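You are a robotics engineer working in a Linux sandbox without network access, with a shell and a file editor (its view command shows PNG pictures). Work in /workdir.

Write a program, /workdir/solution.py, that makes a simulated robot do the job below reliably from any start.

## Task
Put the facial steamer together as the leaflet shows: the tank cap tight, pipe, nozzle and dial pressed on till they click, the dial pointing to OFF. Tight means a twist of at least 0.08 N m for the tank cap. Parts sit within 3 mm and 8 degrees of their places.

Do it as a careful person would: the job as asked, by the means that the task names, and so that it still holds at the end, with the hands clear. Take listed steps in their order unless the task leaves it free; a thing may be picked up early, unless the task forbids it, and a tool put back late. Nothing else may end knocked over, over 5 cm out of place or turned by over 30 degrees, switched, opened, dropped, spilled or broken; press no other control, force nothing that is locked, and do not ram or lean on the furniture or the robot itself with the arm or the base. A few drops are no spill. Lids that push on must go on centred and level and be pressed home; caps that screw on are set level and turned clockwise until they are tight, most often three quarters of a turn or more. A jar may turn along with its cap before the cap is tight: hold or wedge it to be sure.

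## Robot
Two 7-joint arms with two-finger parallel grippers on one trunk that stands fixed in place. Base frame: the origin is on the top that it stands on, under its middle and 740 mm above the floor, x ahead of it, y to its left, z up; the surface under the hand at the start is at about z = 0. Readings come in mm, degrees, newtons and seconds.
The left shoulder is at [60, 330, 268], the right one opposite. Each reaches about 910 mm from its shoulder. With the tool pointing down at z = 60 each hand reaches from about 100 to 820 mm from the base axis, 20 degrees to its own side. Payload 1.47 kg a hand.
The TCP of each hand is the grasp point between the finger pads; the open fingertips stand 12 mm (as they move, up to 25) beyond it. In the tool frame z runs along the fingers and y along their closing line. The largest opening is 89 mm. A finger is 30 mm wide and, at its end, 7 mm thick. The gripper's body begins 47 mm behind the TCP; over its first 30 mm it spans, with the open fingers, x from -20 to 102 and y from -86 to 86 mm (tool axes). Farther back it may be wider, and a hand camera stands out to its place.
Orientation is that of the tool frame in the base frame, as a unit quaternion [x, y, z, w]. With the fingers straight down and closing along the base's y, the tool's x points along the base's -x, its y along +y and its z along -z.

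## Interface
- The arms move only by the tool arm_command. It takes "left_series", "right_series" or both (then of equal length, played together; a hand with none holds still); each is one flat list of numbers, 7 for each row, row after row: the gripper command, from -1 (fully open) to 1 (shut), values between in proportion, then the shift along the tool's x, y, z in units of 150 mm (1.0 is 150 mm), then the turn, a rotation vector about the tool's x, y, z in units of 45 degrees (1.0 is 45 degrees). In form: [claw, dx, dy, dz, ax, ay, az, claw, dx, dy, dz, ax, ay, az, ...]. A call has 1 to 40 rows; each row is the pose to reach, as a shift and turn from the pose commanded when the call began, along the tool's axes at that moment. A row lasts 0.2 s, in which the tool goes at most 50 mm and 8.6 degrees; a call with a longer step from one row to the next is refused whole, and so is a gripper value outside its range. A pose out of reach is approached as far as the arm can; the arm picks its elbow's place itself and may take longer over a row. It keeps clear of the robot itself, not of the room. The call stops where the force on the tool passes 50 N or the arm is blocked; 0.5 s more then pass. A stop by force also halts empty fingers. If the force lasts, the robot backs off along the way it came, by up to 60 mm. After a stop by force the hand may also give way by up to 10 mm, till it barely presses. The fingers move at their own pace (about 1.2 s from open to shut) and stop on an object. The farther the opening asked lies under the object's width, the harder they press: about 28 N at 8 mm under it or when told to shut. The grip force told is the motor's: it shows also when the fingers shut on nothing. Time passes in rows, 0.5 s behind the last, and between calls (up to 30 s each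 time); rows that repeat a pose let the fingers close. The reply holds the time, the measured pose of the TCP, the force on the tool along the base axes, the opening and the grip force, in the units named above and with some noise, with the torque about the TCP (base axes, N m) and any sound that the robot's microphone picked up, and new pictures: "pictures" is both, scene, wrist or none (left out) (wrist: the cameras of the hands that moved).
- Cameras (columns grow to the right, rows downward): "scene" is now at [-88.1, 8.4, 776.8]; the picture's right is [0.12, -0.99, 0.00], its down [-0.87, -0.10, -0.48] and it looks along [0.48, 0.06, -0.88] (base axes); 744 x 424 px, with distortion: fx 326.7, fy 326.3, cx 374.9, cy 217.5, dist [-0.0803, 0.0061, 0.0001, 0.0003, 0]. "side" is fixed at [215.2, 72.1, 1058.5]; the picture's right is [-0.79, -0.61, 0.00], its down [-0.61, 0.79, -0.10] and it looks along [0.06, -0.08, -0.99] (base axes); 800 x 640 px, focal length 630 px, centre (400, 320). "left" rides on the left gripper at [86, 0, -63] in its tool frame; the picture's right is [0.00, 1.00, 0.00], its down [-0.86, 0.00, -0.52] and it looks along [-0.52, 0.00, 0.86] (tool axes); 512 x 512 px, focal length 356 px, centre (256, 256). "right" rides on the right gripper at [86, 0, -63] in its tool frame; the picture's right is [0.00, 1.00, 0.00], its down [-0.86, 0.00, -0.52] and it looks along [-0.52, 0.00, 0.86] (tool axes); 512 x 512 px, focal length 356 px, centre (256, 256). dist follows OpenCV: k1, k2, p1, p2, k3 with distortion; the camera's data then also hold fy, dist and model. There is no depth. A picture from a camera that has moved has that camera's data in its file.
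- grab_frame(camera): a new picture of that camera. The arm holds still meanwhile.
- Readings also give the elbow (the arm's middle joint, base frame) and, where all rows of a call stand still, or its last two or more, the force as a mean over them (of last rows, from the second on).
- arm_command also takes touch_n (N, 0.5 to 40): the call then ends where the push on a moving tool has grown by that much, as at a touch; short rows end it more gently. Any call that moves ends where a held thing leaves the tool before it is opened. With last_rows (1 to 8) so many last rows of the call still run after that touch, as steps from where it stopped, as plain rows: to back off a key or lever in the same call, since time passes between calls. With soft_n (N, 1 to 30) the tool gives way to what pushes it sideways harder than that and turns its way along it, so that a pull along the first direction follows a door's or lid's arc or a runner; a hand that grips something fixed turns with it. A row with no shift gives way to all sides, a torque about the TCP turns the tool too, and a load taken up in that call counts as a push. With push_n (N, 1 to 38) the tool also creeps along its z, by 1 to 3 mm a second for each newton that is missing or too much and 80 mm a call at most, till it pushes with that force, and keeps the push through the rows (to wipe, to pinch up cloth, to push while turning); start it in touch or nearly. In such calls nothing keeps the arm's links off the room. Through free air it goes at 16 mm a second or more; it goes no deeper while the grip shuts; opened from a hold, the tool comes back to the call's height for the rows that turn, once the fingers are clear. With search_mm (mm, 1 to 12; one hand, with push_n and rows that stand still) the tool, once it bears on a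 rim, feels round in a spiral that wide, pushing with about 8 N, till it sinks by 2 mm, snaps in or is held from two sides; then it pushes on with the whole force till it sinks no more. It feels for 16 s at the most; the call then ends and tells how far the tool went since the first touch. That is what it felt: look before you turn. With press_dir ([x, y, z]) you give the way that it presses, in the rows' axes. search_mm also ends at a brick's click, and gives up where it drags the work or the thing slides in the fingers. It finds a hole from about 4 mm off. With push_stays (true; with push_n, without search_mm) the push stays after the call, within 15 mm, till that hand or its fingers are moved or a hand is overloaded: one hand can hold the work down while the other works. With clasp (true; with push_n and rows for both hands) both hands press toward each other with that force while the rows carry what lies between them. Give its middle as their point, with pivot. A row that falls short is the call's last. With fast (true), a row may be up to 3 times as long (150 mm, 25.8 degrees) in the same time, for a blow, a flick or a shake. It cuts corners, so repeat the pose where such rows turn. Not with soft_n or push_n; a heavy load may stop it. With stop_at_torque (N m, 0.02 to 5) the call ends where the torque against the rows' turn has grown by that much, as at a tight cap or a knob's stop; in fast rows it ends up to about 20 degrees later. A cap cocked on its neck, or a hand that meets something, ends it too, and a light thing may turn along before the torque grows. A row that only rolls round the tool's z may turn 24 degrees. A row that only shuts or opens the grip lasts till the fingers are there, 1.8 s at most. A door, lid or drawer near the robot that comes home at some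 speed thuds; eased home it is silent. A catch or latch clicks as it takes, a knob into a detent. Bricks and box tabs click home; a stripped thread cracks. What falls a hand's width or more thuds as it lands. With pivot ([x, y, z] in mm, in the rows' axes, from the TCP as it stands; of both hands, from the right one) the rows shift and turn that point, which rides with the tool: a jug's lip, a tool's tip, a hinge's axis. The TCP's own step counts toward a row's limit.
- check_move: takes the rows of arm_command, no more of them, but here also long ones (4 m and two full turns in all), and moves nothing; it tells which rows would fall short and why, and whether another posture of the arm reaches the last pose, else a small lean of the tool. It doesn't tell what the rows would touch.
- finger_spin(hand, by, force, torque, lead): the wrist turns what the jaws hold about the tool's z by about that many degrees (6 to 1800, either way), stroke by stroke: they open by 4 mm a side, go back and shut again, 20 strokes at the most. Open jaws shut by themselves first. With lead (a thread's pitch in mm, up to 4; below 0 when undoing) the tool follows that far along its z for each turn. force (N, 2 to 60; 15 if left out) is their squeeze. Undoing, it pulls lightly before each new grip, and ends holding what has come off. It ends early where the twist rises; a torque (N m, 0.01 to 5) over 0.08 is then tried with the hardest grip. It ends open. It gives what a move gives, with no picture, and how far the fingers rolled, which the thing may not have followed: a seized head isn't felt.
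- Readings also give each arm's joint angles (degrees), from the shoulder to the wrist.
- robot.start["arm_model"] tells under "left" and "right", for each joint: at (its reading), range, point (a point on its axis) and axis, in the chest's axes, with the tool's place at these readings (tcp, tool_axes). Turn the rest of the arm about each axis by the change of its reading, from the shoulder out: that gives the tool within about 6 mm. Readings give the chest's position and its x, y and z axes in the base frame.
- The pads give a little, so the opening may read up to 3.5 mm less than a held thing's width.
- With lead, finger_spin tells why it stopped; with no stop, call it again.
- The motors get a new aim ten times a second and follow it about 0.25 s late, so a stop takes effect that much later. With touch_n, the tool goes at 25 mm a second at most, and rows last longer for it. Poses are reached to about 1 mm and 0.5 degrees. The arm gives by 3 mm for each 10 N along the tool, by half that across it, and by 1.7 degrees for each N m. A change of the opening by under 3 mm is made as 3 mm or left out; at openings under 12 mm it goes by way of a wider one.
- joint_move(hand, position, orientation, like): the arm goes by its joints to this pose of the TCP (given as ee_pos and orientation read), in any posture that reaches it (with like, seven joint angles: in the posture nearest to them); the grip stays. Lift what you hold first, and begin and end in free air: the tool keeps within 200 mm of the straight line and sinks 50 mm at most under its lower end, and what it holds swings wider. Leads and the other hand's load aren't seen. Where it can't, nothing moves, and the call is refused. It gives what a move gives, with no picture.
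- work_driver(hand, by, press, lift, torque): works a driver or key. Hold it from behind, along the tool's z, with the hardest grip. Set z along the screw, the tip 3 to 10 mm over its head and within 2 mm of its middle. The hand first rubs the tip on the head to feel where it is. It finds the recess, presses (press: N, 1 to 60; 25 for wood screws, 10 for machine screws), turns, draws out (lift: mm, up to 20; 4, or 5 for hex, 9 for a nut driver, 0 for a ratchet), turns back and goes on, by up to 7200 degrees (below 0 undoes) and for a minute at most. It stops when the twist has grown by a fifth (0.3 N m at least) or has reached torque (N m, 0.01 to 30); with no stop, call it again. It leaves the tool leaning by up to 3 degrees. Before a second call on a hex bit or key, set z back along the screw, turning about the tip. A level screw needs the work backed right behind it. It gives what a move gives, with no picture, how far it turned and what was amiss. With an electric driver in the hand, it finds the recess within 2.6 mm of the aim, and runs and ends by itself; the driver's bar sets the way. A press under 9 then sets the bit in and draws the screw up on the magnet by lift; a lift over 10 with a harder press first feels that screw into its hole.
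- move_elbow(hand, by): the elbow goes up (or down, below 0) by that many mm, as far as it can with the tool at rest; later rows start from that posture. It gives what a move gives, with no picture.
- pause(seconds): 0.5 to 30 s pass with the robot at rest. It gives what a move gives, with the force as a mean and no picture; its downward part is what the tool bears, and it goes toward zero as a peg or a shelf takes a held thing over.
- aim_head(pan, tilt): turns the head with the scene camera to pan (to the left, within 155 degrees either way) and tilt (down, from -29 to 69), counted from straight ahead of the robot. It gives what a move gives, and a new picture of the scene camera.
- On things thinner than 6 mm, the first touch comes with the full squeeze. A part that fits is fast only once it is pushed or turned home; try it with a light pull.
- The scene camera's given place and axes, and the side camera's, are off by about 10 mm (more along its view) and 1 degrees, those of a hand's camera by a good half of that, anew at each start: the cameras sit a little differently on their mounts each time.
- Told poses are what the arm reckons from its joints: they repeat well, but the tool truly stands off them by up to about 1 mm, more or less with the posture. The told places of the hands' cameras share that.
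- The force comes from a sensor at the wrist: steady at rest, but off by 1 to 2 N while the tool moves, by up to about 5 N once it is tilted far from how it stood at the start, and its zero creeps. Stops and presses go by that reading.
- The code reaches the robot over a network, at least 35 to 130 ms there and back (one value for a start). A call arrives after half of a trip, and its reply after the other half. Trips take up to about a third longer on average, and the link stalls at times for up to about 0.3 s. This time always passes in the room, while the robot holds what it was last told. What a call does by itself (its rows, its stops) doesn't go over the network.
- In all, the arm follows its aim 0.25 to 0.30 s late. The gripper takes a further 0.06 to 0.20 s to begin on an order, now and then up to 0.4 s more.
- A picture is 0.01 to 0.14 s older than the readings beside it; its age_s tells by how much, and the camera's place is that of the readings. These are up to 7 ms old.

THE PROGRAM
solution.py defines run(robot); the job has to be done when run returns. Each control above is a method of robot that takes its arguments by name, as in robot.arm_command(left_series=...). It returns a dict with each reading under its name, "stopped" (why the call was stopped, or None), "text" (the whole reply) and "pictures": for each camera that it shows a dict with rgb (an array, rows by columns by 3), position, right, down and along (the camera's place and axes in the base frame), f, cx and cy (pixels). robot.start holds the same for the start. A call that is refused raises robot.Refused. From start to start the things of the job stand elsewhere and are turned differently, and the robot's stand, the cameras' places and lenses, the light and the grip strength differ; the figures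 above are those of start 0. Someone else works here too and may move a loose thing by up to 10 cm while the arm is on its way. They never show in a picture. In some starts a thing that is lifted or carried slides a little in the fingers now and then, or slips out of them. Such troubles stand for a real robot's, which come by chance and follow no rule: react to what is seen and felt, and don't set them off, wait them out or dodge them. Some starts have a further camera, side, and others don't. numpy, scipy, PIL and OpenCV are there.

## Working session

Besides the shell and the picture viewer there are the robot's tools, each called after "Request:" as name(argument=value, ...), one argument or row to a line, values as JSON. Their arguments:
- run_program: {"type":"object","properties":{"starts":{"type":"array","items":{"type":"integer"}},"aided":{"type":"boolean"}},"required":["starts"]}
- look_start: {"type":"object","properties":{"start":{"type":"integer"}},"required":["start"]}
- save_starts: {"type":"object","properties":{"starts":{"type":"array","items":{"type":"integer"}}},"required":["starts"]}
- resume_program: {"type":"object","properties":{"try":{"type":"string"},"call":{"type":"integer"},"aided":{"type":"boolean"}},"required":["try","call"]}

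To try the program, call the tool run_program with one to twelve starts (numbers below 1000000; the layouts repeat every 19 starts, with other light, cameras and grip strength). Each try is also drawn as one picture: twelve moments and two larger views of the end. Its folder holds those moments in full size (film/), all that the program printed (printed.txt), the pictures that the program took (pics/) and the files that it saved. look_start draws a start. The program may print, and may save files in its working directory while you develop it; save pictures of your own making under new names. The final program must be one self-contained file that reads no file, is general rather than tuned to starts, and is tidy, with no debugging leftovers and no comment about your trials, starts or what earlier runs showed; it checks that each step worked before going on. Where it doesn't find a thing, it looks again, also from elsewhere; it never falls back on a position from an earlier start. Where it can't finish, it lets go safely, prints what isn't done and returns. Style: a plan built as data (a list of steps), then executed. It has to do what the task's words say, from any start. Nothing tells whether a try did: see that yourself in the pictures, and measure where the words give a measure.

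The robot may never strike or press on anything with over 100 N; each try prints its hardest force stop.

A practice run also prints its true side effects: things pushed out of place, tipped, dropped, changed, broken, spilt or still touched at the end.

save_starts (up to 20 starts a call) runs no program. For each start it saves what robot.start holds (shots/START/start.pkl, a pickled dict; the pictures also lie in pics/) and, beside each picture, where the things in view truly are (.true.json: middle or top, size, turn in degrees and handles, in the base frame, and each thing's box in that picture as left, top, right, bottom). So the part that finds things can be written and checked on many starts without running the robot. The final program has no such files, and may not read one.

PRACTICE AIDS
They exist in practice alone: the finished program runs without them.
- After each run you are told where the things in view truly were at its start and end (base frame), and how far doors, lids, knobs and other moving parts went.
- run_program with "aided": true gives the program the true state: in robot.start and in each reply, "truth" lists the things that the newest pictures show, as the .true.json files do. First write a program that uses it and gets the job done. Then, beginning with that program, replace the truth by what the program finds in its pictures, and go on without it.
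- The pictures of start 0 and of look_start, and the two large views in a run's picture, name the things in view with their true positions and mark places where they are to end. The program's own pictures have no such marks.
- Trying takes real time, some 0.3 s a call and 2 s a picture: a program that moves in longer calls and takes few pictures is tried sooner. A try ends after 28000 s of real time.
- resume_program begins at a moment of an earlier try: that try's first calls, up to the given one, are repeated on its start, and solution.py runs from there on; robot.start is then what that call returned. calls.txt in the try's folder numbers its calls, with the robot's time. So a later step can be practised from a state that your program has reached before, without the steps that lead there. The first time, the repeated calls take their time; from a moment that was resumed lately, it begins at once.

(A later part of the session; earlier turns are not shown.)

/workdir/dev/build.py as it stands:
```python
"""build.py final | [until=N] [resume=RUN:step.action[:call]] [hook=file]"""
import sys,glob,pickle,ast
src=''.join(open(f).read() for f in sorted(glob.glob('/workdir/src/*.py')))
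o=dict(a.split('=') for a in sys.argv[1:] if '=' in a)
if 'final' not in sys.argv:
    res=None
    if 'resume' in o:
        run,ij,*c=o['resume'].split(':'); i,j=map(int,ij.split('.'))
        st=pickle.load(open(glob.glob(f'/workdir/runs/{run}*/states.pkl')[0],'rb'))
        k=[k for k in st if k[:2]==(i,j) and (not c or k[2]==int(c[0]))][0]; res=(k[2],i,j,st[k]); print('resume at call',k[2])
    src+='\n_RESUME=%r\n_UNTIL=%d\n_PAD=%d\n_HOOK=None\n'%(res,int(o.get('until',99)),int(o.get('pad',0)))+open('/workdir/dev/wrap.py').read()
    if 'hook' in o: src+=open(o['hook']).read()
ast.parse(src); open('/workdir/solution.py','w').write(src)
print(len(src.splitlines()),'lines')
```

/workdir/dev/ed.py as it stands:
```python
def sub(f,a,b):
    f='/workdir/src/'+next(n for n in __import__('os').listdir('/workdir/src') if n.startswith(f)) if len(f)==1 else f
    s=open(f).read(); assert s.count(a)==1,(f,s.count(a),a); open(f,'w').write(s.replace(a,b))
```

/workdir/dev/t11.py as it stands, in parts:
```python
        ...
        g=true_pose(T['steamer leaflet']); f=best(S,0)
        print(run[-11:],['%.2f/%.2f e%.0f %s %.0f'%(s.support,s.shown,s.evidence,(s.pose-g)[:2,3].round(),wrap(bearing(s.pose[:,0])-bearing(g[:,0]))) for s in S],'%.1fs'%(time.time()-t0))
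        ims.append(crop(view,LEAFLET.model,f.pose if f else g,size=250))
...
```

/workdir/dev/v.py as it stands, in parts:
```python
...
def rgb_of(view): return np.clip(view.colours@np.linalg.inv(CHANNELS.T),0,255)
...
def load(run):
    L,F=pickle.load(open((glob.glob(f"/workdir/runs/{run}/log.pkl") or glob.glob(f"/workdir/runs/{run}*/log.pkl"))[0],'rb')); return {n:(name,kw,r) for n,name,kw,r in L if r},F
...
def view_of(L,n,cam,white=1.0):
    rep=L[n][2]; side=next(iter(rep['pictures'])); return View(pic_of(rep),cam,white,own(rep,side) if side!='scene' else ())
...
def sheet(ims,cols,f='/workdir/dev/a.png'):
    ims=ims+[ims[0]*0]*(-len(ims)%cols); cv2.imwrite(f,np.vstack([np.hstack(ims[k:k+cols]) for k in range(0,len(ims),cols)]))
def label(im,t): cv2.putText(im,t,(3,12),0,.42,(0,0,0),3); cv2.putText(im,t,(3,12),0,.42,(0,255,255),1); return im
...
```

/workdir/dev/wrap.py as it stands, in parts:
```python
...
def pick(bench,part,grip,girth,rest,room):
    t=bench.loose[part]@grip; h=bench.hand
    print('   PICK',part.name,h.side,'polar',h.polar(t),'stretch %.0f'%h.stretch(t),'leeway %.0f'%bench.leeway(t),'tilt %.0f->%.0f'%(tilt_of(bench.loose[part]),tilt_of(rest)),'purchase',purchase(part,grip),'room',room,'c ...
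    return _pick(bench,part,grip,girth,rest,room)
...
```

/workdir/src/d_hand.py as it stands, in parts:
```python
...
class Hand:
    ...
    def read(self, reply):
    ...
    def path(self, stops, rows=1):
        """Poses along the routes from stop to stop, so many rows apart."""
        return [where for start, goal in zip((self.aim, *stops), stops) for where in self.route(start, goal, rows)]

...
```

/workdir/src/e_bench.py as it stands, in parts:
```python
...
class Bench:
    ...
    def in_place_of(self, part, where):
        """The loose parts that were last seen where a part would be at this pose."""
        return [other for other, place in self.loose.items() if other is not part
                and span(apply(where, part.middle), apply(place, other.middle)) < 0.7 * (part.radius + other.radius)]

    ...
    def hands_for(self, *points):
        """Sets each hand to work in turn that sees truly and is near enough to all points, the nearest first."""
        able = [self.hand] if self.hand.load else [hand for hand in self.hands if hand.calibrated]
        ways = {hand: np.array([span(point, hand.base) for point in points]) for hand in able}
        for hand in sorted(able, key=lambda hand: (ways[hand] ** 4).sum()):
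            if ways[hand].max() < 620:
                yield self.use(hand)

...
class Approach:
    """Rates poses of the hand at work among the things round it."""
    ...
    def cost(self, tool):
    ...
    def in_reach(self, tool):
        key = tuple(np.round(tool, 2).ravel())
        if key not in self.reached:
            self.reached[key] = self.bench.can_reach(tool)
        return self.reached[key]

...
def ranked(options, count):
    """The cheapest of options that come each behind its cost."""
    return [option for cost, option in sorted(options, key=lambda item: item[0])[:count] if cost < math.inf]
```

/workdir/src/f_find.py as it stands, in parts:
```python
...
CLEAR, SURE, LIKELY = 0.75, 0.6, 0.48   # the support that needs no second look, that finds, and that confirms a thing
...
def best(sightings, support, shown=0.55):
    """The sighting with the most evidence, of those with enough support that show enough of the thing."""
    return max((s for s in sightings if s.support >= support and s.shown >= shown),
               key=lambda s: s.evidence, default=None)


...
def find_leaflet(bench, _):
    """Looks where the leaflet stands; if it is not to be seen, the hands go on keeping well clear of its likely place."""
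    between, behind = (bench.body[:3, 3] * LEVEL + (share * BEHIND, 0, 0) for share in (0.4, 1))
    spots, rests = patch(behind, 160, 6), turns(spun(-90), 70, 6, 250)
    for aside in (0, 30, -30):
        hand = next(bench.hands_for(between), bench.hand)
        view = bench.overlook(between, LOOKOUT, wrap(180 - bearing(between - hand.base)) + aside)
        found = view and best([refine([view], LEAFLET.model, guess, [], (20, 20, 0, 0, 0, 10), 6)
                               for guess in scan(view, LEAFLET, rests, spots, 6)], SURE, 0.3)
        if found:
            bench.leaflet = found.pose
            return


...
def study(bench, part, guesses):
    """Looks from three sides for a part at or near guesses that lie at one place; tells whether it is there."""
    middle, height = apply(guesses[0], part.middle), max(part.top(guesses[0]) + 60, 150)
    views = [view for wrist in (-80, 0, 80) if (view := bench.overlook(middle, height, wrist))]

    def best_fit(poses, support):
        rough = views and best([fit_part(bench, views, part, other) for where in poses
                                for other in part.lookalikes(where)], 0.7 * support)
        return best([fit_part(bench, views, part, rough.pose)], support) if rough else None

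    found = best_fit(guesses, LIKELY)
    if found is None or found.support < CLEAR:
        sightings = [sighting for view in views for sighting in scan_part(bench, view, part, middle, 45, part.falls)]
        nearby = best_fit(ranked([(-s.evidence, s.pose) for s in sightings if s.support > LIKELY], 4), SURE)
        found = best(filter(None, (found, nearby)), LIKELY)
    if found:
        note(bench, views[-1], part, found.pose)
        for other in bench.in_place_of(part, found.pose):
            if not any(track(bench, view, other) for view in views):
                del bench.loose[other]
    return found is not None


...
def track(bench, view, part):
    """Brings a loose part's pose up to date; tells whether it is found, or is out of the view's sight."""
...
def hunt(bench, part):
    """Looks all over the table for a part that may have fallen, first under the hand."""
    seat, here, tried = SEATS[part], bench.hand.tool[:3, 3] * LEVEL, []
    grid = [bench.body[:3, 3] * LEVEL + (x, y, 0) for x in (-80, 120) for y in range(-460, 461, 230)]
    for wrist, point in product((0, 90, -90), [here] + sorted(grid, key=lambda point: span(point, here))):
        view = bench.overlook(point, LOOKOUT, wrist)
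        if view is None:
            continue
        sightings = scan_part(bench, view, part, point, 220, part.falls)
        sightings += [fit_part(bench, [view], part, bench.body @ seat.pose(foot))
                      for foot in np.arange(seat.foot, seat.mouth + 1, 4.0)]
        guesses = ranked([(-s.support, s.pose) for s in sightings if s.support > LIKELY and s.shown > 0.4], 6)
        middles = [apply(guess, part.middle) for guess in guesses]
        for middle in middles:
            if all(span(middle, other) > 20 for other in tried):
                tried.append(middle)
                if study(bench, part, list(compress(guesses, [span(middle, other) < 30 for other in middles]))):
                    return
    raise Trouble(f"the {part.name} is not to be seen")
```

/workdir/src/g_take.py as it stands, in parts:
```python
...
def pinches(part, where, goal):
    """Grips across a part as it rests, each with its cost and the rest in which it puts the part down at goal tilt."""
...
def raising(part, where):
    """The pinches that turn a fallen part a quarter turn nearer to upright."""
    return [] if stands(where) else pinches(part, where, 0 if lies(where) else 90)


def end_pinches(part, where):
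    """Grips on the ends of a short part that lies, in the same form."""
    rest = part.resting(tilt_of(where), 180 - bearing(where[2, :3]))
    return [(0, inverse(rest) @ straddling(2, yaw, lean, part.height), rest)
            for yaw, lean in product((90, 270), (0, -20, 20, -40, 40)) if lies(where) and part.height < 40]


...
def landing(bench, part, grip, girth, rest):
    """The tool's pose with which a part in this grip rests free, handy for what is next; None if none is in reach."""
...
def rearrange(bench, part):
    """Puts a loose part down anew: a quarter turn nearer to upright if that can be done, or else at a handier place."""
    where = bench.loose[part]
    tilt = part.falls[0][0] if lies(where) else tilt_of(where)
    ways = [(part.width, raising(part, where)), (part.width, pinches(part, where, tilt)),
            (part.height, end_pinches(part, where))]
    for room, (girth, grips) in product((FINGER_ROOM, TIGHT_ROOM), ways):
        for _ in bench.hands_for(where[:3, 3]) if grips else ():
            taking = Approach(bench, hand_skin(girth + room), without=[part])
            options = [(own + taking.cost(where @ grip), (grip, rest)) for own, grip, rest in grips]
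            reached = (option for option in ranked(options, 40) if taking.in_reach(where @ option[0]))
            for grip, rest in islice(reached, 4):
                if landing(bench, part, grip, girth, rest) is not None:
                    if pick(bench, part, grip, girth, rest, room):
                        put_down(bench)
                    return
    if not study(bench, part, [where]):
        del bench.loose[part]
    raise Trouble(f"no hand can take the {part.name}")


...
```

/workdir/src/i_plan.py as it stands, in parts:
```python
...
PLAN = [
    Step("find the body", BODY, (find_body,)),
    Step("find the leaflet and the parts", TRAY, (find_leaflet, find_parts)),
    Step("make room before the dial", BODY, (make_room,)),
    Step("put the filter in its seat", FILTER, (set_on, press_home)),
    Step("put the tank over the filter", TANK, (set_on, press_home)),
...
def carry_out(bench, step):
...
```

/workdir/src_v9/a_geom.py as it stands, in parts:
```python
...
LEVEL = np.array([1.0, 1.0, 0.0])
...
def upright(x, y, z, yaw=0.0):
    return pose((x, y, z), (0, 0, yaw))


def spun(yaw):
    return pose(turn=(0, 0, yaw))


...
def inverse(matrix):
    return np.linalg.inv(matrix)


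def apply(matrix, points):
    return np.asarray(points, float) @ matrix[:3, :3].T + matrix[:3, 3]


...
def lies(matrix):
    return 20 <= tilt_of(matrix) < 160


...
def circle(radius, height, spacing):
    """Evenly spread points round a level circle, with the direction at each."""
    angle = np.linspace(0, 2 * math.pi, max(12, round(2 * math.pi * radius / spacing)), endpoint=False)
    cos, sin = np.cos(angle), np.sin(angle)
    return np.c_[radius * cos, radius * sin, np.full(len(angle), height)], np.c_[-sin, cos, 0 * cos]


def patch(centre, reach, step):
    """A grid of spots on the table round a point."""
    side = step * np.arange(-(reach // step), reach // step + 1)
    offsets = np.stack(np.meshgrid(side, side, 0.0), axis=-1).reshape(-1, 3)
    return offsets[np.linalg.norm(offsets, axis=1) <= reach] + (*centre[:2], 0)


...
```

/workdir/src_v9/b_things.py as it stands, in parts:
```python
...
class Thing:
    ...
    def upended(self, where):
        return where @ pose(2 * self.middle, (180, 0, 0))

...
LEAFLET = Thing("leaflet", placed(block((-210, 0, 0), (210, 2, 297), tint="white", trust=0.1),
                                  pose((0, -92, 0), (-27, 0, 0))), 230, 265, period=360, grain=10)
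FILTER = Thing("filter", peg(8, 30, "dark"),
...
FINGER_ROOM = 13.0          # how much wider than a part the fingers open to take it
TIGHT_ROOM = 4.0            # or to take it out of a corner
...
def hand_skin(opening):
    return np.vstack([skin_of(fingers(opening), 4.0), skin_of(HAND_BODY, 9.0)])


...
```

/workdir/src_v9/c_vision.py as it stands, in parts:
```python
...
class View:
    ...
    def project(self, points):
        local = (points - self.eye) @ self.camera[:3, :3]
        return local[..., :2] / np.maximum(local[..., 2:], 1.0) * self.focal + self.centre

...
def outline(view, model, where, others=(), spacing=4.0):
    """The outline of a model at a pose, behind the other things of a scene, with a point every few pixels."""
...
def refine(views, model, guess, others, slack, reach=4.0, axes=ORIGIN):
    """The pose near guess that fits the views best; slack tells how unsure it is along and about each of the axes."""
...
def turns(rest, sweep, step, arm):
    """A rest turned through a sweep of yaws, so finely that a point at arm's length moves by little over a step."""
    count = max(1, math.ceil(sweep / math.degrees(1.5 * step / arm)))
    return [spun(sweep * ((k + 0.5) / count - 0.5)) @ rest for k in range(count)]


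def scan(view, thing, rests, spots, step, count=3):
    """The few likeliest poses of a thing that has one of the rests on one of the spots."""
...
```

```bash
cd /workdir && cat > /tmp/e3.py <<'EOF'
exec(open('dev/ed.py').read())
sub('f','''        for other in bench.in_place_of(part, found.pose):
            if not any(track(bench, view, other) for view in views):
                del bench.loose[other]
''','')
sub('f','''for other in middles]))):
                    return
''','''for other in middles]))):
                    for pushed in bench.in_place_of(part, bench.loose[part]):
                        study(bench, pushed, [bench.loose.pop(pushed)])
                    return
''')
sub('g','''    ways = [(part.width, raising(part, where)), (part.width, pinches(part, where, tilt)),
            (part.height, end_pinches(part, where))]
    for room, (girth, grips) in product((FINGER_ROOM, TIGHT_ROOM), ways):
        for _ in bench.hands_for(where[:3, 3]) if grips else ():
            taking = Approach(bench, hand_skin(girth + room), without=[part])
            options = [(own + taking.cost(where @ grip), (grip, rest)) for own, grip, rest in grips]
            reached = (option for option in ranked(options, 40) if taking.in_reach(where @ option[0]))
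            for grip, rest in islice(reached, 4):
                if landing(bench, part, grip, girth, rest) is not None:
                    if pick(''','''    poses = [where, part.upended(where)] if part.reversible and lies(where) else [where]
    ways = [(taken_as, part.width, raising(part, taken_as)) for taken_as in poses]
    ways += [(where, part.width, pinches(part, where, tilt)), (where, part.height, end_pinches(part, where))]
    for room, (taken_as, girth, grips) in product((FINGER_ROOM, TIGHT_ROOM), ways):
        for _ in bench.hands_for(where[:3, 3]) if grips else ():
            taking = Approach(bench, hand_skin(girth + room), without=[part])
            options = [(own + taking.cost(taken_as @ grip), (grip, rest)) for own, grip, rest in grips]
            reached = (option for option in ranked(options, 40) if taking.in_reach(taken_as @ option[0]))
            for grip, rest in islice(reached, 4):
                if landing(bench, part, grip, girth, rest) is not None:
                    bench.loose[part] = taken_as
                    if pick(''')
sub('f','''    """Looks where the leaflet stands; if it is not to be seen, the hands go on keeping well clear of its likely place."""''','''    """Looks where the leaflet stands; if it is not to be seen, the hands keep well clear of its likely place."""''')
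EOF
python /tmp/e3.py; awk 'length>120' src/*.py; sed -n 80,140p dev/wrap.py; python dev/build.py until=1
```

```text
    return m
def _plain(v):
    if isinstance(v,Thing): return ('thing',v.name)
    if isinstance(v,Hand): return ('hand',v.side)
    if isinstance(v,Box): return ('box',[v.low.tolist(),v.high.tolist()])
    if isinstance(v,Load): return ('load',[_plain(x) for x in vars(v).values()])
    if isinstance(v,np.ndarray): return ('array',v.tolist())
    if isinstance(v,dict): return ('dict',[(_plain(k),_plain(x)) for k,x in v.items()])
    if isinstance(v,(list,set)): return (type(v).__name__,[_plain(x) for x in v])
    return ('raw',v.item() if isinstance(v,np.generic) else v)
def _unplain(v,b):
    k,x=v
    return {'thing':lambda:_BY[x],'hand':lambda:b.hands[x=='right'],'array':lambda:np.array(x),'dict':lambda:{_unplain(p,b):_unplain(q,b) for p,q in x},'list':lambda:[_unplain(p,b) for p in x],'set':lambda:{_unplain(p,b) for p in x},'raw':lambda:x,'box':lambda:Box(*x),'load':lambda:Load(*[_unplain(p,b) for p in x])}[k]()
def _state(b): return [{k:_plain(v) for k,v in vars(o).items() if k not in('robot','hands')} for o in (b,*b.hands)]
def _restore(b,st):
    for o,d in zip((b,*b.hands),st):
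        for k,v in d.items(): setattr(o,k,_unplain(v,b))
_init=Bench.__init__
def _init2(b,robot):
    _init(b,robot); robot.bench=b
    if _RESUME: _restore(b,_RESUME[3])
Bench.__init__=_init2
def _traced(i,j,f):
    def _g(bench,part):
        _STATES[i,j,_P[0].n]=_state(bench)
        print('== step %d.%d %s %s (call %d, cpu %.0f)'%(i,j,f.__name__,part.name,_P[0].n,_time.process_time()))
        if _TRUTH.get(part): print('      truth',_TRUTH[part]['centre'],_TRUTH[part]['yaw'],_TRUTH[part]['tilt'],_TRUTH[part]['foot_top_z'])
        return f(bench,part)
    return _g
PLAN[:]=[Step(s.aim,s.part,tuple(_traced(i,j,f) for j,f in enumerate(s.actions) if not _RESUME or (i,j)>=_RESUME[1:3])) for i,s in enumerate(PLAN) if (not _RESUME or i>=_RESUME[1]) and i<=_UNTIL]
_run=run
def run(robot):
    _P[0]=p=_Proxy(robot)
    try:
        if _HOOK: _HOOK(p)
        else: _run(p)
    except Exception: print(_tb.format_exc()[-1500:])
    finally:
        _pk.dump((_LOG,_FITS),open('log.pkl','wb')); _pk.dump(_STATES,open('states.pkl','wb'))
        print('END calls',p.n,'cpu %.0f'%_time.process_time())
        if _PAD: print(' '*2600)
        if _PAD: print('TROUBLES',*_TROUBLES,sep='\n ')
_TROUBLES=[]
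def _tinit(self,*a):
    Exception.__init__(self,*a); _TROUBLES.append((_P[0].n,a[0])); print('!! TROUBLE',a[0])
Trouble.__init__=_tinit
2343 lines
```

```bash
cd /workdir && cat > dev/h_leaf.py <<'EOF'

def _HOOK(p):
    b=Bench(p)
    carry_out(b,PLAN[0]); find_leaflet(b,None)
EOF
python dev/build.py pad=1 hook=dev/h_leaf.py
```

```text
2347 lines
```

Request:
run_program(
  starts=[60,214,66,76,78,72,208,73],
  aided=true,
)

```text
start 60: the program ran to its end; ended at 116 s after 53 calls; force stops 0; side effects: none; picture: runs/063_start60/film.png
truly, at the start (base frame, mm): steamer body middle [246.0, 41.0, 32.0], turned -90.0 degrees; charcoal filter middle [295.0, 307.0, 19.0], turned -90.0 degrees; water tank middle [285.0, 372.0, 53.0], turned -90.0 degrees; aroma basket middle [216.0, -193.0, 18.0], turned -92.0 degrees; aroma wick middle [286.0, -201.0, 23.0], turned -92.0 degrees; tank cap middle [225.0, 242.0, 13.0], turned -90.0 degrees; steam pipe middle [275.0, -356.0, 54.0], turned -92.0 degrees; swivel nozzle middle [270.0, -273.0, 41.0], turned -72.0 degrees; dial knob middle [295.0, 247.0, 13.0], turned -150.0 degrees; steamer leaflet middle [540.0, -33.0, 133.0], turned -85.0 degrees; left steamer tray middle [255.0, 327.0, 7.0], turned -90.0 degrees; right steamer tray middle [243.0, -279.0, 7.0], turned -92.0 degrees; honey stock carton middle [640.0, 425.0, 55.0], turned -91.0 degrees
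truly, at the end (base frame, mm): steamer body middle [246.0, 41.0, 32.0], turned -90.0 degrees; charcoal filter middle [295.0, 307.0, 19.0], turned -90.0 degrees; water tank middle [285.0, 372.0, 53.0], turned -90.0 degrees; aroma basket middle [216.0, -193.0, 18.0], turned -92.0 degrees; aroma wick middle [286.0, -201.0, 23.0], turned -92.0 degrees; tank cap middle [225.0, 242.0, 13.0], turned -90.0 degrees; steam pipe middle [275.0, -356.0, 54.0], turned -92.0 degrees; swivel nozzle middle [270.0, -273.0, 41.0], turned -72.0 degrees; dial knob middle [295.0, 247.0, 13.0], turned -150.0 degrees; right steamer tray middle [243.0, -279.0, 7.0], turned -92.0 degrees; olive stock carton middle [640.0, -380.0, 55.0], turned -92.0 degrees; steamer leaflet middle [540.0, -33.0, 133.0], turned -85.0 degrees; left steamer tray middle [255.0, 327.0, 7.0], turned -90.0 degrees
                                                                                                                                                                                                                                                                                                                                                                                                                                                                                                                                                                                                                                                                                                                                                                                                                                                                                                                                                                                                                                                                                                                                                                                                                                                                                                                                                                                                                                                                                                                                                                             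                                                                                                                                                                                                                                                                                                                                                                                                                                                                                                                                                                                                                                                                                                                                                                                                                                                                                                                                                                                                             
TROUBLES

start 214: the program ran to its end; ended at 116 s after 50 calls; force stops 0; side effects: none; picture: runs/063_start214/film.png
truly, at the start (base frame, mm): steamer body middle [246.0, 73.0, 32.0], turned -89.0 degrees; charcoal filter middle [295.0, 307.0, 19.0], turned -90.0 degrees; water tank middle [285.0, 372.0, 53.0], turned -90.0 degrees; aroma basket middle [220.0, -197.0, 18.0], turned -76.0 degrees; aroma wick middle [289.0, -185.0, 23.0], turned -76.0 degrees; tank cap middle [225.0, 242.0, 13.0], turned -90.0 degrees; steam pipe middle [322.0, -336.0, 54.0], turned -76.0 degrees; swivel nozzle middle [294.0, -259.0, 41.0], turned -56.0 degrees; dial knob middle [295.0, 247.0, 13.0], turned -150.0 degrees; steamer leaflet middle [532.0, -8.0, 133.0], turned -84.0 degrees;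 left steamer tray middle [255.0, 327.0, 7.0], turned -90.0 degrees; honey stock carton middle [640.0, 425.0, 55.0], turned -91.0 degrees; right steamer tray middle [270.0, -272.0, 7.0], turned -76.0 degrees
truly, at the end (base frame, mm): steamer body middle [246.0, 73.0, 32.0], turned -89.0 degrees; charcoal filter middle [295.0, 307.0, 19.0], turned -90.0 degrees; water tank middle [285.0, 372.0, 53.0], turned -90.0 degrees; aroma basket middle [220.0, -197.0, 18.0], turned -76.0 degrees; aroma wick middle [289.0, -185.0, 23.0], turned -76.0 degrees; tank cap middle [225.0, 242.0, 13.0], turned -90.0 degrees; steam pipe middle [322.0, -336.0, 54.0], turned -76.0 degrees; swivel nozzle middle [294.0, -259.0, 41.0], turned -56.0 degrees; dial knob middle [295.0, 247.0, 13.0], turned -150.0 degrees; right steamer tray middle [270.0, -272.0, 7.0], turned -76.0 degrees; olive stock carton middle [640.0, -380.0, 55.0], turned -92.0 degrees; steamer leaflet middle [532.0, -8.0, 133.0], turned -84.0 degrees; left steamer tray middle [255.0, 327.0, 7.0], turned -90.0 degrees
                                                                                                                                                                                                                                                                                                                                                                                                                                                                                                                                                                                                                                                                                                                                                                                                                                                                                                                                                                                                                                                                                                                                                                                                                                                                                                                                                              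                                                                                                                                                                                                                                                                                                                                                                                                                                                                                                                                                                                                                                                                                                                                                                                                                                                                                                                                                                                                                                                                                                                                                                                                                            
TROUBLES

start 66: the program ran to its end; ended at 67 s after 29 calls; force stops 0; side effects: none; picture: runs/063_start66/film.png
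truly, at the start (base frame, mm): steamer body middle [207.0, -193.0, 32.0], turned -73.0 degrees; charcoal filter middle [245.0, 57.0, 19.0], turned -90.0 degrees; water tank middle [235.0, 122.0, 53.0], turned -90.0 degrees; aroma basket middle [178.0, -437.0, 18.0], turned -93.0 degrees; aroma wick middle [248.0, -446.0, 23.0], turned -93.0 degrees; tank cap middle [175.0, -8.0, 13.0], turned -90.0 degrees; steam pipe middle [235.0, -600.0, 54.0], turned -93.0 degrees; swivel nozzle middle [231.0, -518.0, 41.0], turned -73.0 degrees; dial knob middle [245.0, -3.0, 13.0], turned -150.0 degrees; steamer leaflet middle [481.0, -267.0, 133.0], turned -100.0 degrees; left steamer tray middle [205.0, 77.0, 7.0], turned -90.0 degrees; honey stock carton middle [590.0, 175.0, 55.0], turned -91.0 degrees; right steamer tray middle [204.0, -524.0, 7.0], turned -93.0 degrees
truly, at the end (base frame, mm): steamer body middle [207.0, -193.0, 32.0], turned -73.0 degrees; charcoal filter middle [245.0, 57.0, 19.0], turned -90.0 degrees; water tank middle [235.0, 122.0, 53.0], turned -90.0 degrees; aroma basket middle [178.0, -437.0, 18.0], turned -93.0 degrees; aroma wick middle [248.0, -446.0, 23.0], turned -93.0 degrees; tank cap middle [175.0, -8.0, 13.0], turned -90.0 degrees; steam pipe middle [235.0, -600.0, 54.0], turned -93.0 degrees; swivel nozzle middle [231.0, -518.0, 41.0], turned -73.0 degrees; dial knob middle [245.0, -3.0, 13.0], turned -150.0 degrees; aloe stock carton middle [590.0, 415.0, 55.0], turned -88.0 degrees; steamer leaflet middle [481.0, -267.0, 133.0], turned -100.0 degrees; honey stock carton middle [590.0, 175.0, 55.0], turned -91.0 degrees; left steamer tray middle [205.0, 77.0, 7.0], turned -90.0 degrees; right steamer tray middle [204.0, -524.0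, 7.0], turned -93.0 degrees
                                                                                                                                                                                                                                                                                                                                                                                                                                                                                                                                                                                                                                                                                                                                                                                                                                                                                                                                                                                                                                                                                                                                                                                                                                                                                                                                                                                                                                                                                                                                                                                                                                                                                                                                                                                                                                                                                                                                                                                                                                                                                                                                                                                                                                                                                                                                                                                                                                                                   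                                                                                                                       
TROUBLES

start 76: the program ran to its end; ended at 114 s after 48 calls; force stops 0; side effects: none; picture: runs/063_start76/film.png
truly, at the start (base frame, mm): steamer body middle [299.0, 13.0, 32.0], turned -78.0 degrees; charcoal filter middle [345.0, 257.0, 19.0], turned -90.0 degrees; water tank middle [335.0, 322.0, 53.0], turned -90.0 degrees; aroma basket middle [271.0, -174.0, 18.0], turned -95.0 degrees; aroma wick middle [340.0, -186.0, 23.0], turned -95.0 degrees; tank cap middle [275.0, 192.0, 13.0], turned -90.0 degrees; steam pipe middle [321.0, -340.0, 54.0], turned -95.0 degrees; swivel nozzle middle [320.0, -257.0, 41.0], turned -75.0 degrees; dial knob middle [345.0, 197.0, 13.0], turned -150.0 degrees; steamer leaflet middle [590.0, -49.0, 133.0], turned -77.0 degrees; left steamer tray middle [305.0, 277.0, 7.0], turned -90.0 degrees; right steamer tray middle [293.0, -262.0, 7.0], turned -95.0 degrees; honey stock carton middle [690.0, 375.0, 55.0], turned -91.0 degrees
truly, at the end (base frame, mm): steamer body middle [299.0, 13.0, 32.0], turned -78.0 degrees; charcoal filter middle [345.0, 257.0, 19.0], turned -90.0 degrees; water tank middle [335.0, 322.0, 53.0], turned -90.0 degrees; aroma basket middle [271.0, -174.0, 18.0], turned -95.0 degrees; aroma wick middle [340.0, -186.0, 23.0], turned -95.0 degrees; tank cap middle [275.0, 192.0, 13.0], turned -90.0 degrees; steam pipe middle [321.0, -340.0, 54.0], turned -95.0 degrees; swivel nozzle middle [320.0, -257.0, 41.0], turned -75.0 degrees; dial knob middle [345.0, 197.0, 13.0], turned -150.0 degrees; right steamer tray middle [293.0, -262.0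, 7.0], turned -95.0 degrees; steamer leaflet middle [590.0, -49.0, 133.0], turned -77.0 degrees; left steamer tray middle [305.0, 277.0, 7.0], turned -90.0 degrees; olive stock carton middle [690.0, -430.0, 55.0], turned -92.0 degrees
                                                                                                                                                                                                                                                                                                                                                                                                                                                                                                                                                                                                                                                                                                                                                                                                                                                                                                                                                                                                                                                                                                                                                                                                                                                                                                                                                                                                                                                                                                                                                                                                                                                                                                                                                                                                                                                                                                                                                                                                                                                                                                                                                                                                                                                    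                                                                                                                                                                                                                                                                                                                                      
TROUBLES

start 78: the program ran to its end; ended at 118 s after 54 calls; force stops 0; side effects: none; picture: runs/063_start78/film.png
truly, at the start (base frame, mm): steamer body middle [299.0, 24.0, 32.0], turned -91.0 degrees; charcoal filter middle [345.0, 257.0, 19.0], turned -90.0 degrees; water tank middle [335.0, 322.0, 53.0], turned -90.0 degrees; aroma basket middle [273.0, -227.0, 18.0], turned -76.0 degrees; aroma wick middle [342.0, -215.0, 23.0], turned -76.0 degrees; tank cap middle [275.0, 192.0, 13.0], turned -90.0 degrees; steam pipe middle [375.0, -367.0, 54.0], turned -76.0 degrees; swivel nozzle middle [347.0, -289.0, 41.0], turned -56.0 degrees; dial knob middle [345.0, 197.0, 13.0], turned -150.0 degrees; steamer leaflet middle [608.0, -7.0, 133.0], turned -98.0 degrees; right steamer tray middle [323.0, -302.0, 7.0], turned -76.0 degrees; left steamer tray middle [305.0, 277.0, 7.0], turned -90.0 degrees; honey stock carton middle [690.0, 375.0, 55.0], turned -91.0 degrees; olive stock carton middle [690.0, -430.0, 55.0], turned -92.0 degrees
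truly, at the end (base frame, mm): steamer body middle [299.0, 24.0, 32.0], turned -91.0 degrees; charcoal filter middle [345.0, 257.0, 19.0], turned -90.0 degrees; water tank middle [335.0, 322.0, 53.0], turned -90.0 degrees; aroma basket middle [273.0, -227.0, 18.0], turned -76.0 degrees; aroma wick middle [342.0, -215.0, 23.0], turned -76.0 degrees; tank cap middle [275.0, 192.0, 13.0], turned -90.0 degrees; steam pipe middle [375.0, -367.0, 54.0], turned -76.0 degrees; swivel nozzle middle [347.0, -289.0, 41.0], turned -56.0 degrees; dial knob middle [345.0, 197.0, 13.0], turned -150.0 degrees; right steamer tray middle [323.0, -302.0, 7.0], turned -76.0 degrees; steamer leaflet middle [608.0, -7.0, 133.0], turned -98.0 degrees; olive stock carton middle [690.0, -430.0, 55.0], turned -92.0 degrees; left steamer tray middle [305.0, 277.0, 7.0], turned -90.0 degrees
                                                                                                                                                                                                                                                                                                                                                                                                                                                                                                                                                                                                                                                                                                                                                                                                                                                                                                                                                                                                                                                                                                                                                                                                                                                                                                                                                                                                                                                                                                                                                                              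                                                                                                                                                                                                                                                                                                                                                                                                                                                                                                                                                                                                                                                                                                                                                                                                                                                                                                                                                                                                            
TROUBLES

start 72: the program ran to its end; ended at 116 s after 50 calls; force stops 0; side effects: none; picture: runs/063_start72/film.png
truly, at the start (base frame, mm): steamer body middle [238.0, 81.0, 32.0], turned -88.0 degrees; charcoal filter middle [295.0, 307.0, 19.0], turned -90.0 degrees; water tank middle [285.0, 372.0, 53.0], turned -90.0 degrees; aroma basket middle [221.0, -177.0, 18.0], turned -84.0 degrees; aroma wick middle [291.0, -175.0, 23.0], turned -84.0 degrees; tank cap middle [225.0, 242.0, 13.0], turned -90.0 degrees; steam pipe middle [302.0, -330.0, 54.0], turned -84.0 degrees; swivel nozzle middle [285.0, -249.0, 41.0], turned -64.0 degrees; dial knob middle [295.0, 247.0, 13.0], turned -150.0 degrees; steamer leaflet middle [558.0, 21.0, 133.0], turned -105.0 degrees; left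 steamer tray middle [255.0, 327.0, 7.0], turned -90.0 degrees; right steamer tray middle [259.0, -259.0, 7.0], turned -84.0 degrees; honey stock carton middle [640.0, 425.0, 55.0], turned -91.0 degrees
truly, at the end (base frame, mm): steamer body middle [238.0, 81.0, 32.0], turned -88.0 degrees; charcoal filter middle [295.0, 307.0, 19.0], turned -90.0 degrees; water tank middle [285.0, 372.0, 53.0], turned -90.0 degrees; aroma basket middle [221.0, -177.0, 18.0], turned -84.0 degrees; aroma wick middle [291.0, -175.0, 23.0], turned -84.0 degrees; tank cap middle [225.0, 242.0, 13.0], turned -90.0 degrees; steam pipe middle [302.0, -330.0, 54.0], turned -84.0 degrees; swivel nozzle middle [285.0, -249.0, 41.0], turned -64.0 degrees; dial knob middle [295.0, 247.0, 13.0], turned -150.0 degrees; right steamer tray middle [259.0, -259.0, 7.0], turned -84.0 degrees; olive stock carton middle [640.0, -380.0, 55.0], turned -92.0 degrees; steamer leaflet middle [558.0, 21.0, 133.0], turned -105.0 degrees; left steamer tray middle [255.0, 327.0, 7.0], turned -90.0 degrees
                                                                                                                                                                                                                                                                                                                                                                                                                                                                                                                                                                                                                                                                                                                                                                                                                                                                                                                                                                                                                                                                                                                                                                                                                                                                                                                                                                  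                                                                                                                                                                                                                                                                                                                                                                                                                                                                                                                                                                                                                                                                                                                                                                                                                                                                                                                                                                                                                                                                                                                                                                                                                        
TROUBLES

start 208: the program ran to its end; ended at 69 s after 31 calls; force stops 0; side effects: none; picture: runs/063_start208/film.png
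truly, at the start (base frame, mm): steamer body middle [205.0, -201.0, 32.0], turned -81.0 degrees; charcoal filter middle [245.0, 57.0, 19.0], turned -90.0 degrees; water tank middle [235.0, 122.0, 53.0], turned -90.0 degrees; aroma basket middle [175.0, -443.0, 18.0], turned -71.0 degrees; aroma wick middle [243.0, -425.0, 23.0], turned -71.0 degrees; tank cap middle [175.0, -8.0, 13.0], turned -90.0 degrees; steam pipe middle [289.0, -573.0, 54.0], turned -71.0 degrees; swivel nozzle middle [254.0, -498.0, 41.0], turned -51.0 degrees; dial knob middle [245.0, -3.0, 13.0], turned -150.0 degrees; steamer leaflet middle [497.0, -242.0, 133.0], turned -89.0 degrees; left steamer tray middle [205.0, 77.0, 7.0], turned -90.0 degrees; honey stock carton middle [590.0, 175.0, 55.0], turned -91.0 degrees; right steamer tray middle [231.0, -513.0, 7.0], turned -71.0 degrees
truly, at the end (base frame, mm): steamer body middle [205.0, -201.0, 32.0], turned -81.0 degrees; charcoal filter middle [245.0, 57.0, 19.0], turned -90.0 degrees; water tank middle [235.0, 122.0, 53.0], turned -90.0 degrees; aroma basket middle [175.0, -443.0, 18.0], turned -71.0 degrees; aroma wick middle [243.0, -425.0, 23.0], turned -71.0 degrees; tank cap middle [175.0, -8.0, 13.0], turned -90.0 degrees; steam pipe middle [289.0, -573.0, 54.0], turned -71.0 degrees; swivel nozzle middle [254.0, -498.0, 41.0], turned -51.0 degrees; dial knob middle [245.0, -3.0, 13.0], turned -150.0 degrees; aloe stock carton middle [590.0, 415.0, 55.0], turned -88.0 degrees; steamer leaflet middle [497.0, -242.0, 133.0], turned -89.0 degrees; honey stock carton middle [590.0, 175.0, 55.0], turned -91.0 degrees; left steamer tray middle [205.0, 77.0, 7.0], turned -90.0 degrees; right steamer tray middle [231.0, -513.0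, 7.0], turned -71.0 degrees
                                                                                                                                                                                                                                                                                                                                                                                                                                                                                                                                                                                                                                                                                                                                                                                                                                                                                                                                                                                                                                                                                                                                                                                                                                                                                                                                                                                                                                                                                                                                                                                                                                                                                                                                                                                                                                                                                                                                                                                                                                                                                                                                                                                                                                                                                                                                                                                                                                                                   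                                                                                                                       
TROUBLES

start 73: the program ran to its end; ended at 113 s after 50 calls; force stops 0; side effects: none; picture: runs/063_start73/film.png
truly, at the start (base frame, mm): steamer body middle [265.0, 82.0, 32.0], turned -92.0 degrees; charcoal filter middle [295.0, 307.0, 19.0], turned -90.0 degrees; water tank middle [285.0, 372.0, 53.0], turned -90.0 degrees; aroma basket middle [222.0, -188.0, 18.0], turned -82.0 degrees; aroma wick middle [292.0, -183.0, 23.0], turned -82.0 degrees; tank cap middle [225.0, 242.0, 13.0], turned -90.0 degrees; steam pipe middle [308.0, -338.0, 54.0], turned -82.0 degrees; swivel nozzle middle [289.0, -257.0, 41.0], turned -62.0 degrees; dial knob middle [295.0, 247.0, 13.0], turned -150.0 degrees; steamer leaflet middle [531.0, -4.0, 133.0], turned -77.0 degrees; left steamer tray middle [255.0, 327.0, 7.0], turned -90.0 degrees; honey stock carton middle [640.0, 425.0, 55.0], turned -91.0 degrees; right steamer tray middle [263.0, -268.0, 7.0], turned -82.0 degrees
truly, at the end (base frame, mm): steamer body middle [265.0, 82.0, 32.0], turned -92.0 degrees; charcoal filter middle [295.0, 307.0, 19.0], turned -90.0 degrees; water tank middle [285.0, 372.0, 53.0], turned -90.0 degrees; aroma basket middle [222.0, -188.0, 18.0], turned -82.0 degrees; aroma wick middle [292.0, -183.0, 23.0], turned -82.0 degrees; tank cap middle [225.0, 242.0, 13.0], turned -90.0 degrees; steam pipe middle [308.0, -338.0, 54.0], turned -82.0 degrees; swivel nozzle middle [289.0, -257.0, 41.0], turned -62.0 degrees; dial knob middle [295.0, 247.0, 13.0], turned -150.0 degrees; right steamer tray middle [263.0, -268.0,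 7.0], turned -82.0 degrees; steamer leaflet middle [531.0, -4.0, 133.0], turned -77.0 degrees; olive stock carton middle [640.0, -380.0, 55.0], turned -92.0 degrees; left steamer tray middle [255.0, 327.0, 7.0], turned -90.0 degrees
                                                                                                                                                                                                                                                                                                                                                                                                                                                                                                                                                                                                                                                                                                                                                                                                                                                                                                                                                                                                                                                                                                                                                                                                                                                                                                                                                                                                                                                                                                                                                                                                                                                                                                                                                                                                                                                                                                                                                                                                                                                                                                                                                                                                                                                      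                                                                                                                                                                                                                                                                                                                                    
TROUBLES
```

```bash
cd /workdir && for d in runs/063_start*; do echo $d; grep -h "fit leaflet\|LOOK.*leaflet" $d/printed.txt | sed 's/find_leaflet//' | cut -c1-130 | head -8; done
```

```text
runs/063_start208
31 LOOK r >overlook>look [ 207.4 -213.8  294.9]
      fit leaflet  0.74/0.40 e4 at[ 495.4 -175.6    0. ] moved[-1.7 -4.6  0. ] err[-1.6 66.4  0. ] 0.1
      fit leaflet  0.98/0.44 e7 at[ 496.7 -243.2    0. ] moved[-0.3  5.8  0. ] err[-0.3 -1.2  0. ] 0.1
      fit leaflet  0.43/0.30 e0 at[ 582.2 -104.5    0. ] moved[ 1.2 -5.4  0. ] err[ 85.2 137.5   0. ] -20.0
runs/063_start214
50 LOOK l >overlook>look [248.6  74.3 294.4]
      fit leaflet  0.86/0.24 e2 at[669.4  42.    0. ] moved[-6.6 -0.7  0. ] err[137.4  50.    0. ] 0.3
      fit leaflet  0.55/0.45 e2 at[555.1   3.1   0. ] moved[-1.   2.4  0. ] err[23.1 11.1  0. ] 9.8
      fit leaflet  0.95/0.45 e6 at[531.4  -8.    0. ] moved[-0.7 -2.7  0. ] err[-0.6  0.   0. ] 0.2
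runs/063_start60
50 LOOK l >overlook>look [247.6  49.4 295.3]
      fit leaflet  0.48/0.31 e1 at[618.2  67.7   0. ] moved[ 2.  -4.1  0. ] err[ 78.2 100.7   0. ] -36.4
      fit leaflet  0.44/0.35 e0 at[667.3  86.9   0. ] moved[ 3.2 -2.8  0. ] err[127.3 119.9   0. ] 23.9
      fit leaflet  0.52/0.40 e1 at[658.3  76.1   0. ] moved[ 6.1 -1.7  0. ] err[118.3 109.1   0. ] -39.1
53 LOOK l >overlook>look [252.1  11.4 295.5]
      fit leaflet  0.75/0.37 e3 at[531.1  70.    0. ] moved[-1.  -1.7  0. ] err[ -8.9 103.    0. ] 0.1
      fit leaflet  0.50/0.33 e1 at[612.8 153.6   0. ] moved[ 2.7 -2.1  0. ] err[ 72.8 186.6   0. ] -15.2
      fit leaflet  0.56/0.33 e2 at[557.9 158.    0. ] moved[-4.3 -3.8  0. ] err[ 17.9 191.    0. ] -17.6
runs/063_start66
29 LOOK r >overlook>look [ 209.4 -207.8  295.1]
      fit leaflet  0.78/0.39 e4 at[ 492.1 -197.     0. ] moved[-0.8 -4.2  0. ] err[11.1 70.   0. ] 0.3
      fit leaflet  0.75/0.38 e3 at[ 502.2 -138.2    0. ] moved[3.3 0.5 0. ] err[ 21.2 128.8   0. ] 0.2
      fit leaflet  0.58/0.35 e2 at[ 624.7 -209.3    0. ] moved[-0.2 -4.6  0. ] err[143.7  57.7   0. ] -14.1
runs/063_start72
50 LOOK l >overlook>look [239.1  82.4 294.2]
      fit leaflet  0.96/0.30 e4 at[564.1  55.9   0. ] moved[-2.  5.  0.] err[ 6.1 34.9  0. ] -0.5
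      fit leaflet  0.97/0.22 e3 at[573.6  90.    0. ] moved[ 7.5 -2.9  0. ] err[15.6 69.   0. ] -0.5
      fit leaflet  1.00/0.36 e5 at[554.3  20.4   0. ] moved[0.2 5.5 0. ] err[-3.7 -0.6  0. ] -0.5
runs/063_start73
50 LOOK l >overlook>look [266.4  78.4 295.7]
      fit leaflet  0.54/0.30 e1 at[605.1 153.1   0. ] moved[-5.5 -0.7  0. ] err[ 74.1 157.1   0. ] -32.5
      fit leaflet  0.81/0.44 e5 at[524.2  31.4   0. ] moved[-2.4 -2.4  0. ] err[-6.8 35.4  0. ] -0.2
      fit leaflet  0.49/0.39 e1 at[552.8  61.6   0. ] moved[-3.8 -2.2  0. ] err[21.8 65.6  0. ] -12.4
runs/063_start76
48 LOOK l >overlook>look [300.   17.6 295.5]
      fit leaflet  0.87/0.38 e5 at[589.3 -51.2   0. ] moved[-2.   1.4  0. ] err[-0.7 -2.2  0. ] -0.4
      fit leaflet  0.82/0.32 e4 at[581.4 -15.8   0. ] moved[-10.    6.9   0. ] err[-8.6 33.2  0. ] -0.4
      fit leaflet  0.41/0.51 e0 at[496.5 -46.8   0. ] moved[-4.8 -0.1  0. ] err[-93.5   2.2   0. ] 18.5
runs/063_start78
51 LOOK l >overlook>look [300.4  26.3 296. ]
      fit leaflet  0.33/0.53 e-1 at[501.8 -46.2   0. ] moved[1.1 1.8 0. ] err[-106.2  -39.2    0. ] 39.8
      fit leaflet  0.30/0.41 e-1 at[539.4 -30.8   0. ] moved[ 2.7 -0.8  0. ] err[-68.6 -23.8   0. ] 39.1
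      fit leaflet  0.86/0.29 e3 at[612.9  25.2   0. ] moved[-1.8  1.2  0. ] err[ 4.9 32.2  0. ] 0.2
54 LOOK l >overlook>look [305.8 -11.5 295.8]
      fit leaflet  0.94/0.29 e4 at[620.2  79.3   0. ] moved[5.5 1.3 0. ] err[12.2 86.3  0. ] 0.1
      fit leaflet  0.91/0.39 e6 at[630.6 153.2   0. ] moved[ 3.9 -2.8  0. ] err[ 22.6 160.2   0. ] 0.0
      fit leaflet  0.38/0.40 e-1 at[535.7 172.7   0. ] moved[-1.   4.7  0. ] err[-72.3 179.7   0. ] -24.4
```

```bash
cd /workdir && cat > /tmp/t53.py <<'EOF'
UPTO='f'
exec(open('/workdir/dev/v.py').read())
ims=[]
for run in ('063_start60','063_start66','063_start73','063_start78'):
    L,F=load(run)
    x=[x for x in F if x[1]=='leaflet'][0]; n=x[0]
    m=max(k for k in L if k<=n and L[k][2].get('pictures'))
    v=view_of(L,m,x[3][-1]); t=x[10]; true=upright(t['centre'][0],t['centre'][1],0,t['yaw'])
    im=np.ascontiguousarray(rgb_of(v)[:,:,::-1].astype(np.uint8))
    sh=outline(v,LEAFLET.model,true,v.own)
    for p in v.project(apply(true,sh.points)): cv2.circle(im,tuple(int(a) for a in p),2,(0,200,0),-1)
    ims.append(label(cv2.resize(im,(320,320),interpolation=cv2.INTER_AREA),'%s %.2f'%(run,sh.shown)))
sheet(ims,4)
EOF
python /tmp/t53.py
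```

```text
(no output)
```

View /workdir/dev/a.png

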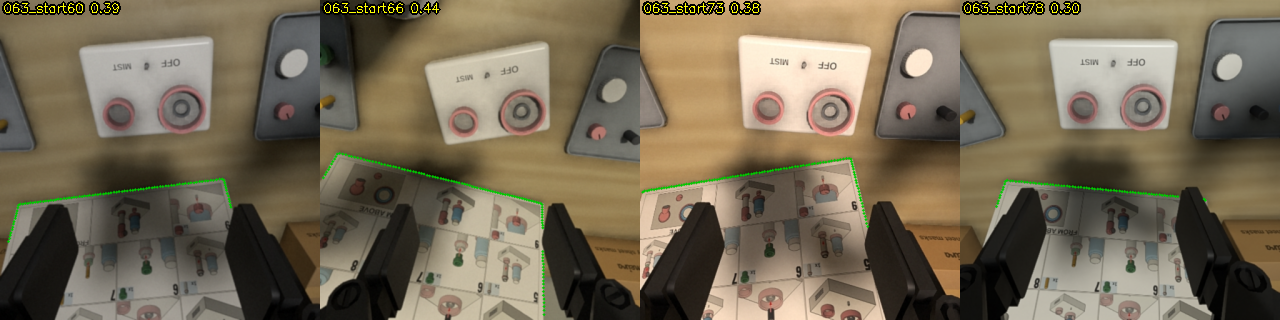

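```bash
cd /workdir && cat > /tmp/t54.py <<'EOF'
UPTO='f'
exec(open('/workdir/dev/v.py').read())
import os
for d in sorted(glob.glob('runs/063_start*')):
    run=os.path.basename(d); L,F=load(run)
    body=[x for x in F if x[1]=='body'][-1][7]
    for n in sorted({x[0] for x in F if x[1]=='leaflet'}):
        x=[x for x in F if x[1]=='leaflet' and x[0]==n][0]
        m=max(k for k in L if k<=n and L[k][2].get('pictures'))
        v=view_of(L,m,x[3][-1],x[11]); t=x[10]; true=upright(t['centre'][0],t['centre'][1],0,t['yaw'])
        behind=body[:3,3]*LEVEL+(280,0,0); out=[]
        t0=time.process_time()
        gs=scan(v,LEAFLET,turns(spun(-90),70,6,250),patch(behind,160,6),6,20)
        ss=[refine([v],LEAFLET.model,g,[],(20,20,0,0,0,10),6) for g in gs]
        for k in (8,20):
            f=best(ss[:k],CLEAR,0.25)
            out.append(f and '%.2f/%.2f e%.0f %s'%(f.support,f.shown,f.evidence,(inverse(true)@f.pose)[:2,3]))
        print(run,n,out,'%.1fs'%(time.process_time()-t0))
EOF
python /tmp/t54.py
```

```text
063_start208 31 ['0.92/0.46 e6 [5.1 4.3]', '0.92/0.46 e6 [5.1 4.3]'] 1.2s
063_start214 50 ['0.95/0.45 e6 [-0.1 -0.6]', '0.95/0.45 e6 [-0.1 -0.6]'] 1.2s
063_start60 50 ['0.84/0.35 e4 [-34.    0.2]', '0.92/0.38 e5 [-1.8  0.3]'] 1.2s
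063_start60 53 [None, '0.77/0.37 e4 [-43.8   0.3]'] 1.1s
063_start66 29 ['0.93/0.45 e6 [ 2.  -0.8]', '0.93/0.45 e6 [ 2.  -0.8]'] 1.2s
063_start72 50 ['1.00/0.36 e5 [ 1.5 -3.4]', '1.00/0.36 e5 [ 1.5 -3.4]'] 1.2s
063_start73 50 ['0.81/0.44 e5 [-36.    1.3]', '1.00/0.39 e6 [-2.   1.3]'] 1.2s
063_start76 48 ['0.87/0.38 e5 [ 1.9 -1.1]', '0.87/0.38 e5 [ 1.9 -1.1]'] 1.2s
063_start78 51 ['1.00/0.30 e5 [2.4 0.4]', '1.00/0.30 e5 [2.4 0.4]'] 1.2s
063_start78 54 ['0.98/0.45 e7 [-1.3  0.2]', '0.98/0.45 e7 [-1.3  0.2]'] 1.2s
```

```bash
cd /workdir && python - <<'EOF'
exec(open('dev/ed.py').read())
sub('f','scan(view, LEAFLET, rests, spots, 6)], SURE, 0.3)','scan(view, LEAFLET, rests, spots, 6, count=24)], CLEAR, 0.25)')
sub('b','230, 265, period=360, grain=10)','230, 265, period=360, grain=6)')
sub('f','''    spots, rests = patch(behind, 160, 6), turns(spun(-90), 70, 6, 250)
''','''    spots, rests = patch(behind, 160, LEAFLET.grain), turns(spun(-90), 70, LEAFLET.grain, 250)
''')
sub('f','scan(view, LEAFLET, rests, spots, 6, count=24)','scan(view, LEAFLET, rests, spots, LEAFLET.grain, 24)')
EOF
awk 'length>120' src/*.py; python dev/build.py pad=1 resume=060_start233:3.0:129 until=3; grep -n "call\b" dev/wrap.py | head -3; head -3 runs/060_start233/calls.txt; python - <<'EOF'
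import pickle
for run,n in (('060_start233',129),('060_start237',128)):
    L,F=pickle.load(open(f'/workdir/runs/{run}/log.pkl','rb'))
    t=[r['t'] for k,name,kw,r in L if r and k==n and 't' in r]; print(run,n,t)
    print([l.strip()[:60] for l in open(f'/workdir/runs/{run}/calls.txt') if l.split()[0].rstrip(':.') in (str(n-1),str(n),str(n+1))])
EOF
```

```text
resume at call 129
2343 lines
16:        if not n.startswith(('_','<')) and n not in('play','call','carry_out','attempt') and [n]!=o[-1:]: o.append(n)
27:        def call(**kw):
45:        return call
1 1.2 s aim_head
2 8.5 s arm_command
3 13.2 s arm_command
060_start233 129 [233.2]
['128 229.3 s arm_command', '129 233.2 s pause', '130 234.9 s arm_command']
060_start237 128 [202.7]
['127 199.1 s arm_command', '128 202.7 s pause', '129 202.9 s check_move']
```

Request:
resume_program(
  try="060_start233",
  call=129,
  aided=true,
)

```text
start 233: the program ran to its end; ended at 445 s after 128 calls; force stops 0; side effects: none; picture: runs/064_start233/film.png
truly, at the start (base frame, mm): steamer body middle [246.0, 73.0, 32.0], turned -89.0 degrees; charcoal filter middle [295.0, 307.0, 19.0], turned -90.0 degrees; water tank middle [285.0, 372.0, 53.0], turned -90.0 degrees; aroma basket middle [220.0, -197.0, 18.0], turned -76.0 degrees; aroma wick middle [289.0, -185.0, 23.0], turned -76.0 degrees; tank cap middle [225.0, 242.0, 13.0], turned -90.0 degrees; steam pipe middle [322.0, -336.0, 54.0], turned -76.0 degrees; swivel nozzle middle [294.0, -259.0, 41.0], turned -56.0 degrees; dial knob middle [295.0, 247.0, 13.0], turned -150.0 degrees; steamer leaflet middle [532.0, -8.0, 133.0], turned -84.0 degrees; right steamer tray middle [270.0, -272.0, 7.0], turned -76.0 degrees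; left steamer tray middle [255.0, 327.0, 7.0], turned -90.0 degrees; honey stock carton middle [640.0, 425.0, 55.0], turned -91.0 degrees
truly, at the end (base frame, mm): steamer body middle [246.0, 73.0, 32.0], turned -89.0 degrees; charcoal filter middle [268.0, 115.0, 60.0], turned 143.0 degrees; water tank middle [285.0, 372.0, 53.0], turned -90.0 degrees; aroma basket middle [220.0, -197.0, 18.0], turned -76.0 degrees; aroma wick middle [289.0, -185.0, 23.0], turned -76.0 degrees; tank cap middle [225.0, 242.0, 13.0], turned -90.0 degrees; steam pipe middle [322.0, -336.0, 54.0], turned -76.0 degrees; swivel nozzle middle [294.0, -259.0, 41.0], turned -56.0 degrees; dial knob middle [295.0, 247.0, 13.0], turned -150.0 degrees; left steamer tray middle [255.0, 327.0, 7.0], turned -90.0 degrees; steamer leaflet middle [532.0, -8.0, 133.0], turned -84.0 degrees; right steamer tray middle [270.0, -272.0, 7.0], turned -76.0 degrees; olive stock carton middle [640.0, -380.0, 55.0], turned -92.0 degrees
                                                                                                                                                                                                                                                                                                                                                                                                                                                                                                                                                                                                                                                                                                                                                                                                                                                                                                                                                                                                                                                                                                                                                                                                                                                                                                                                                                                                                                   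                                                                                                                                                                                                                                                                                                                                                                                                                                                                                                                                                                                                                                                                                                                                                                                                                                                                                                                                                                                                                                                                                                                                                       
TROUBLES
```

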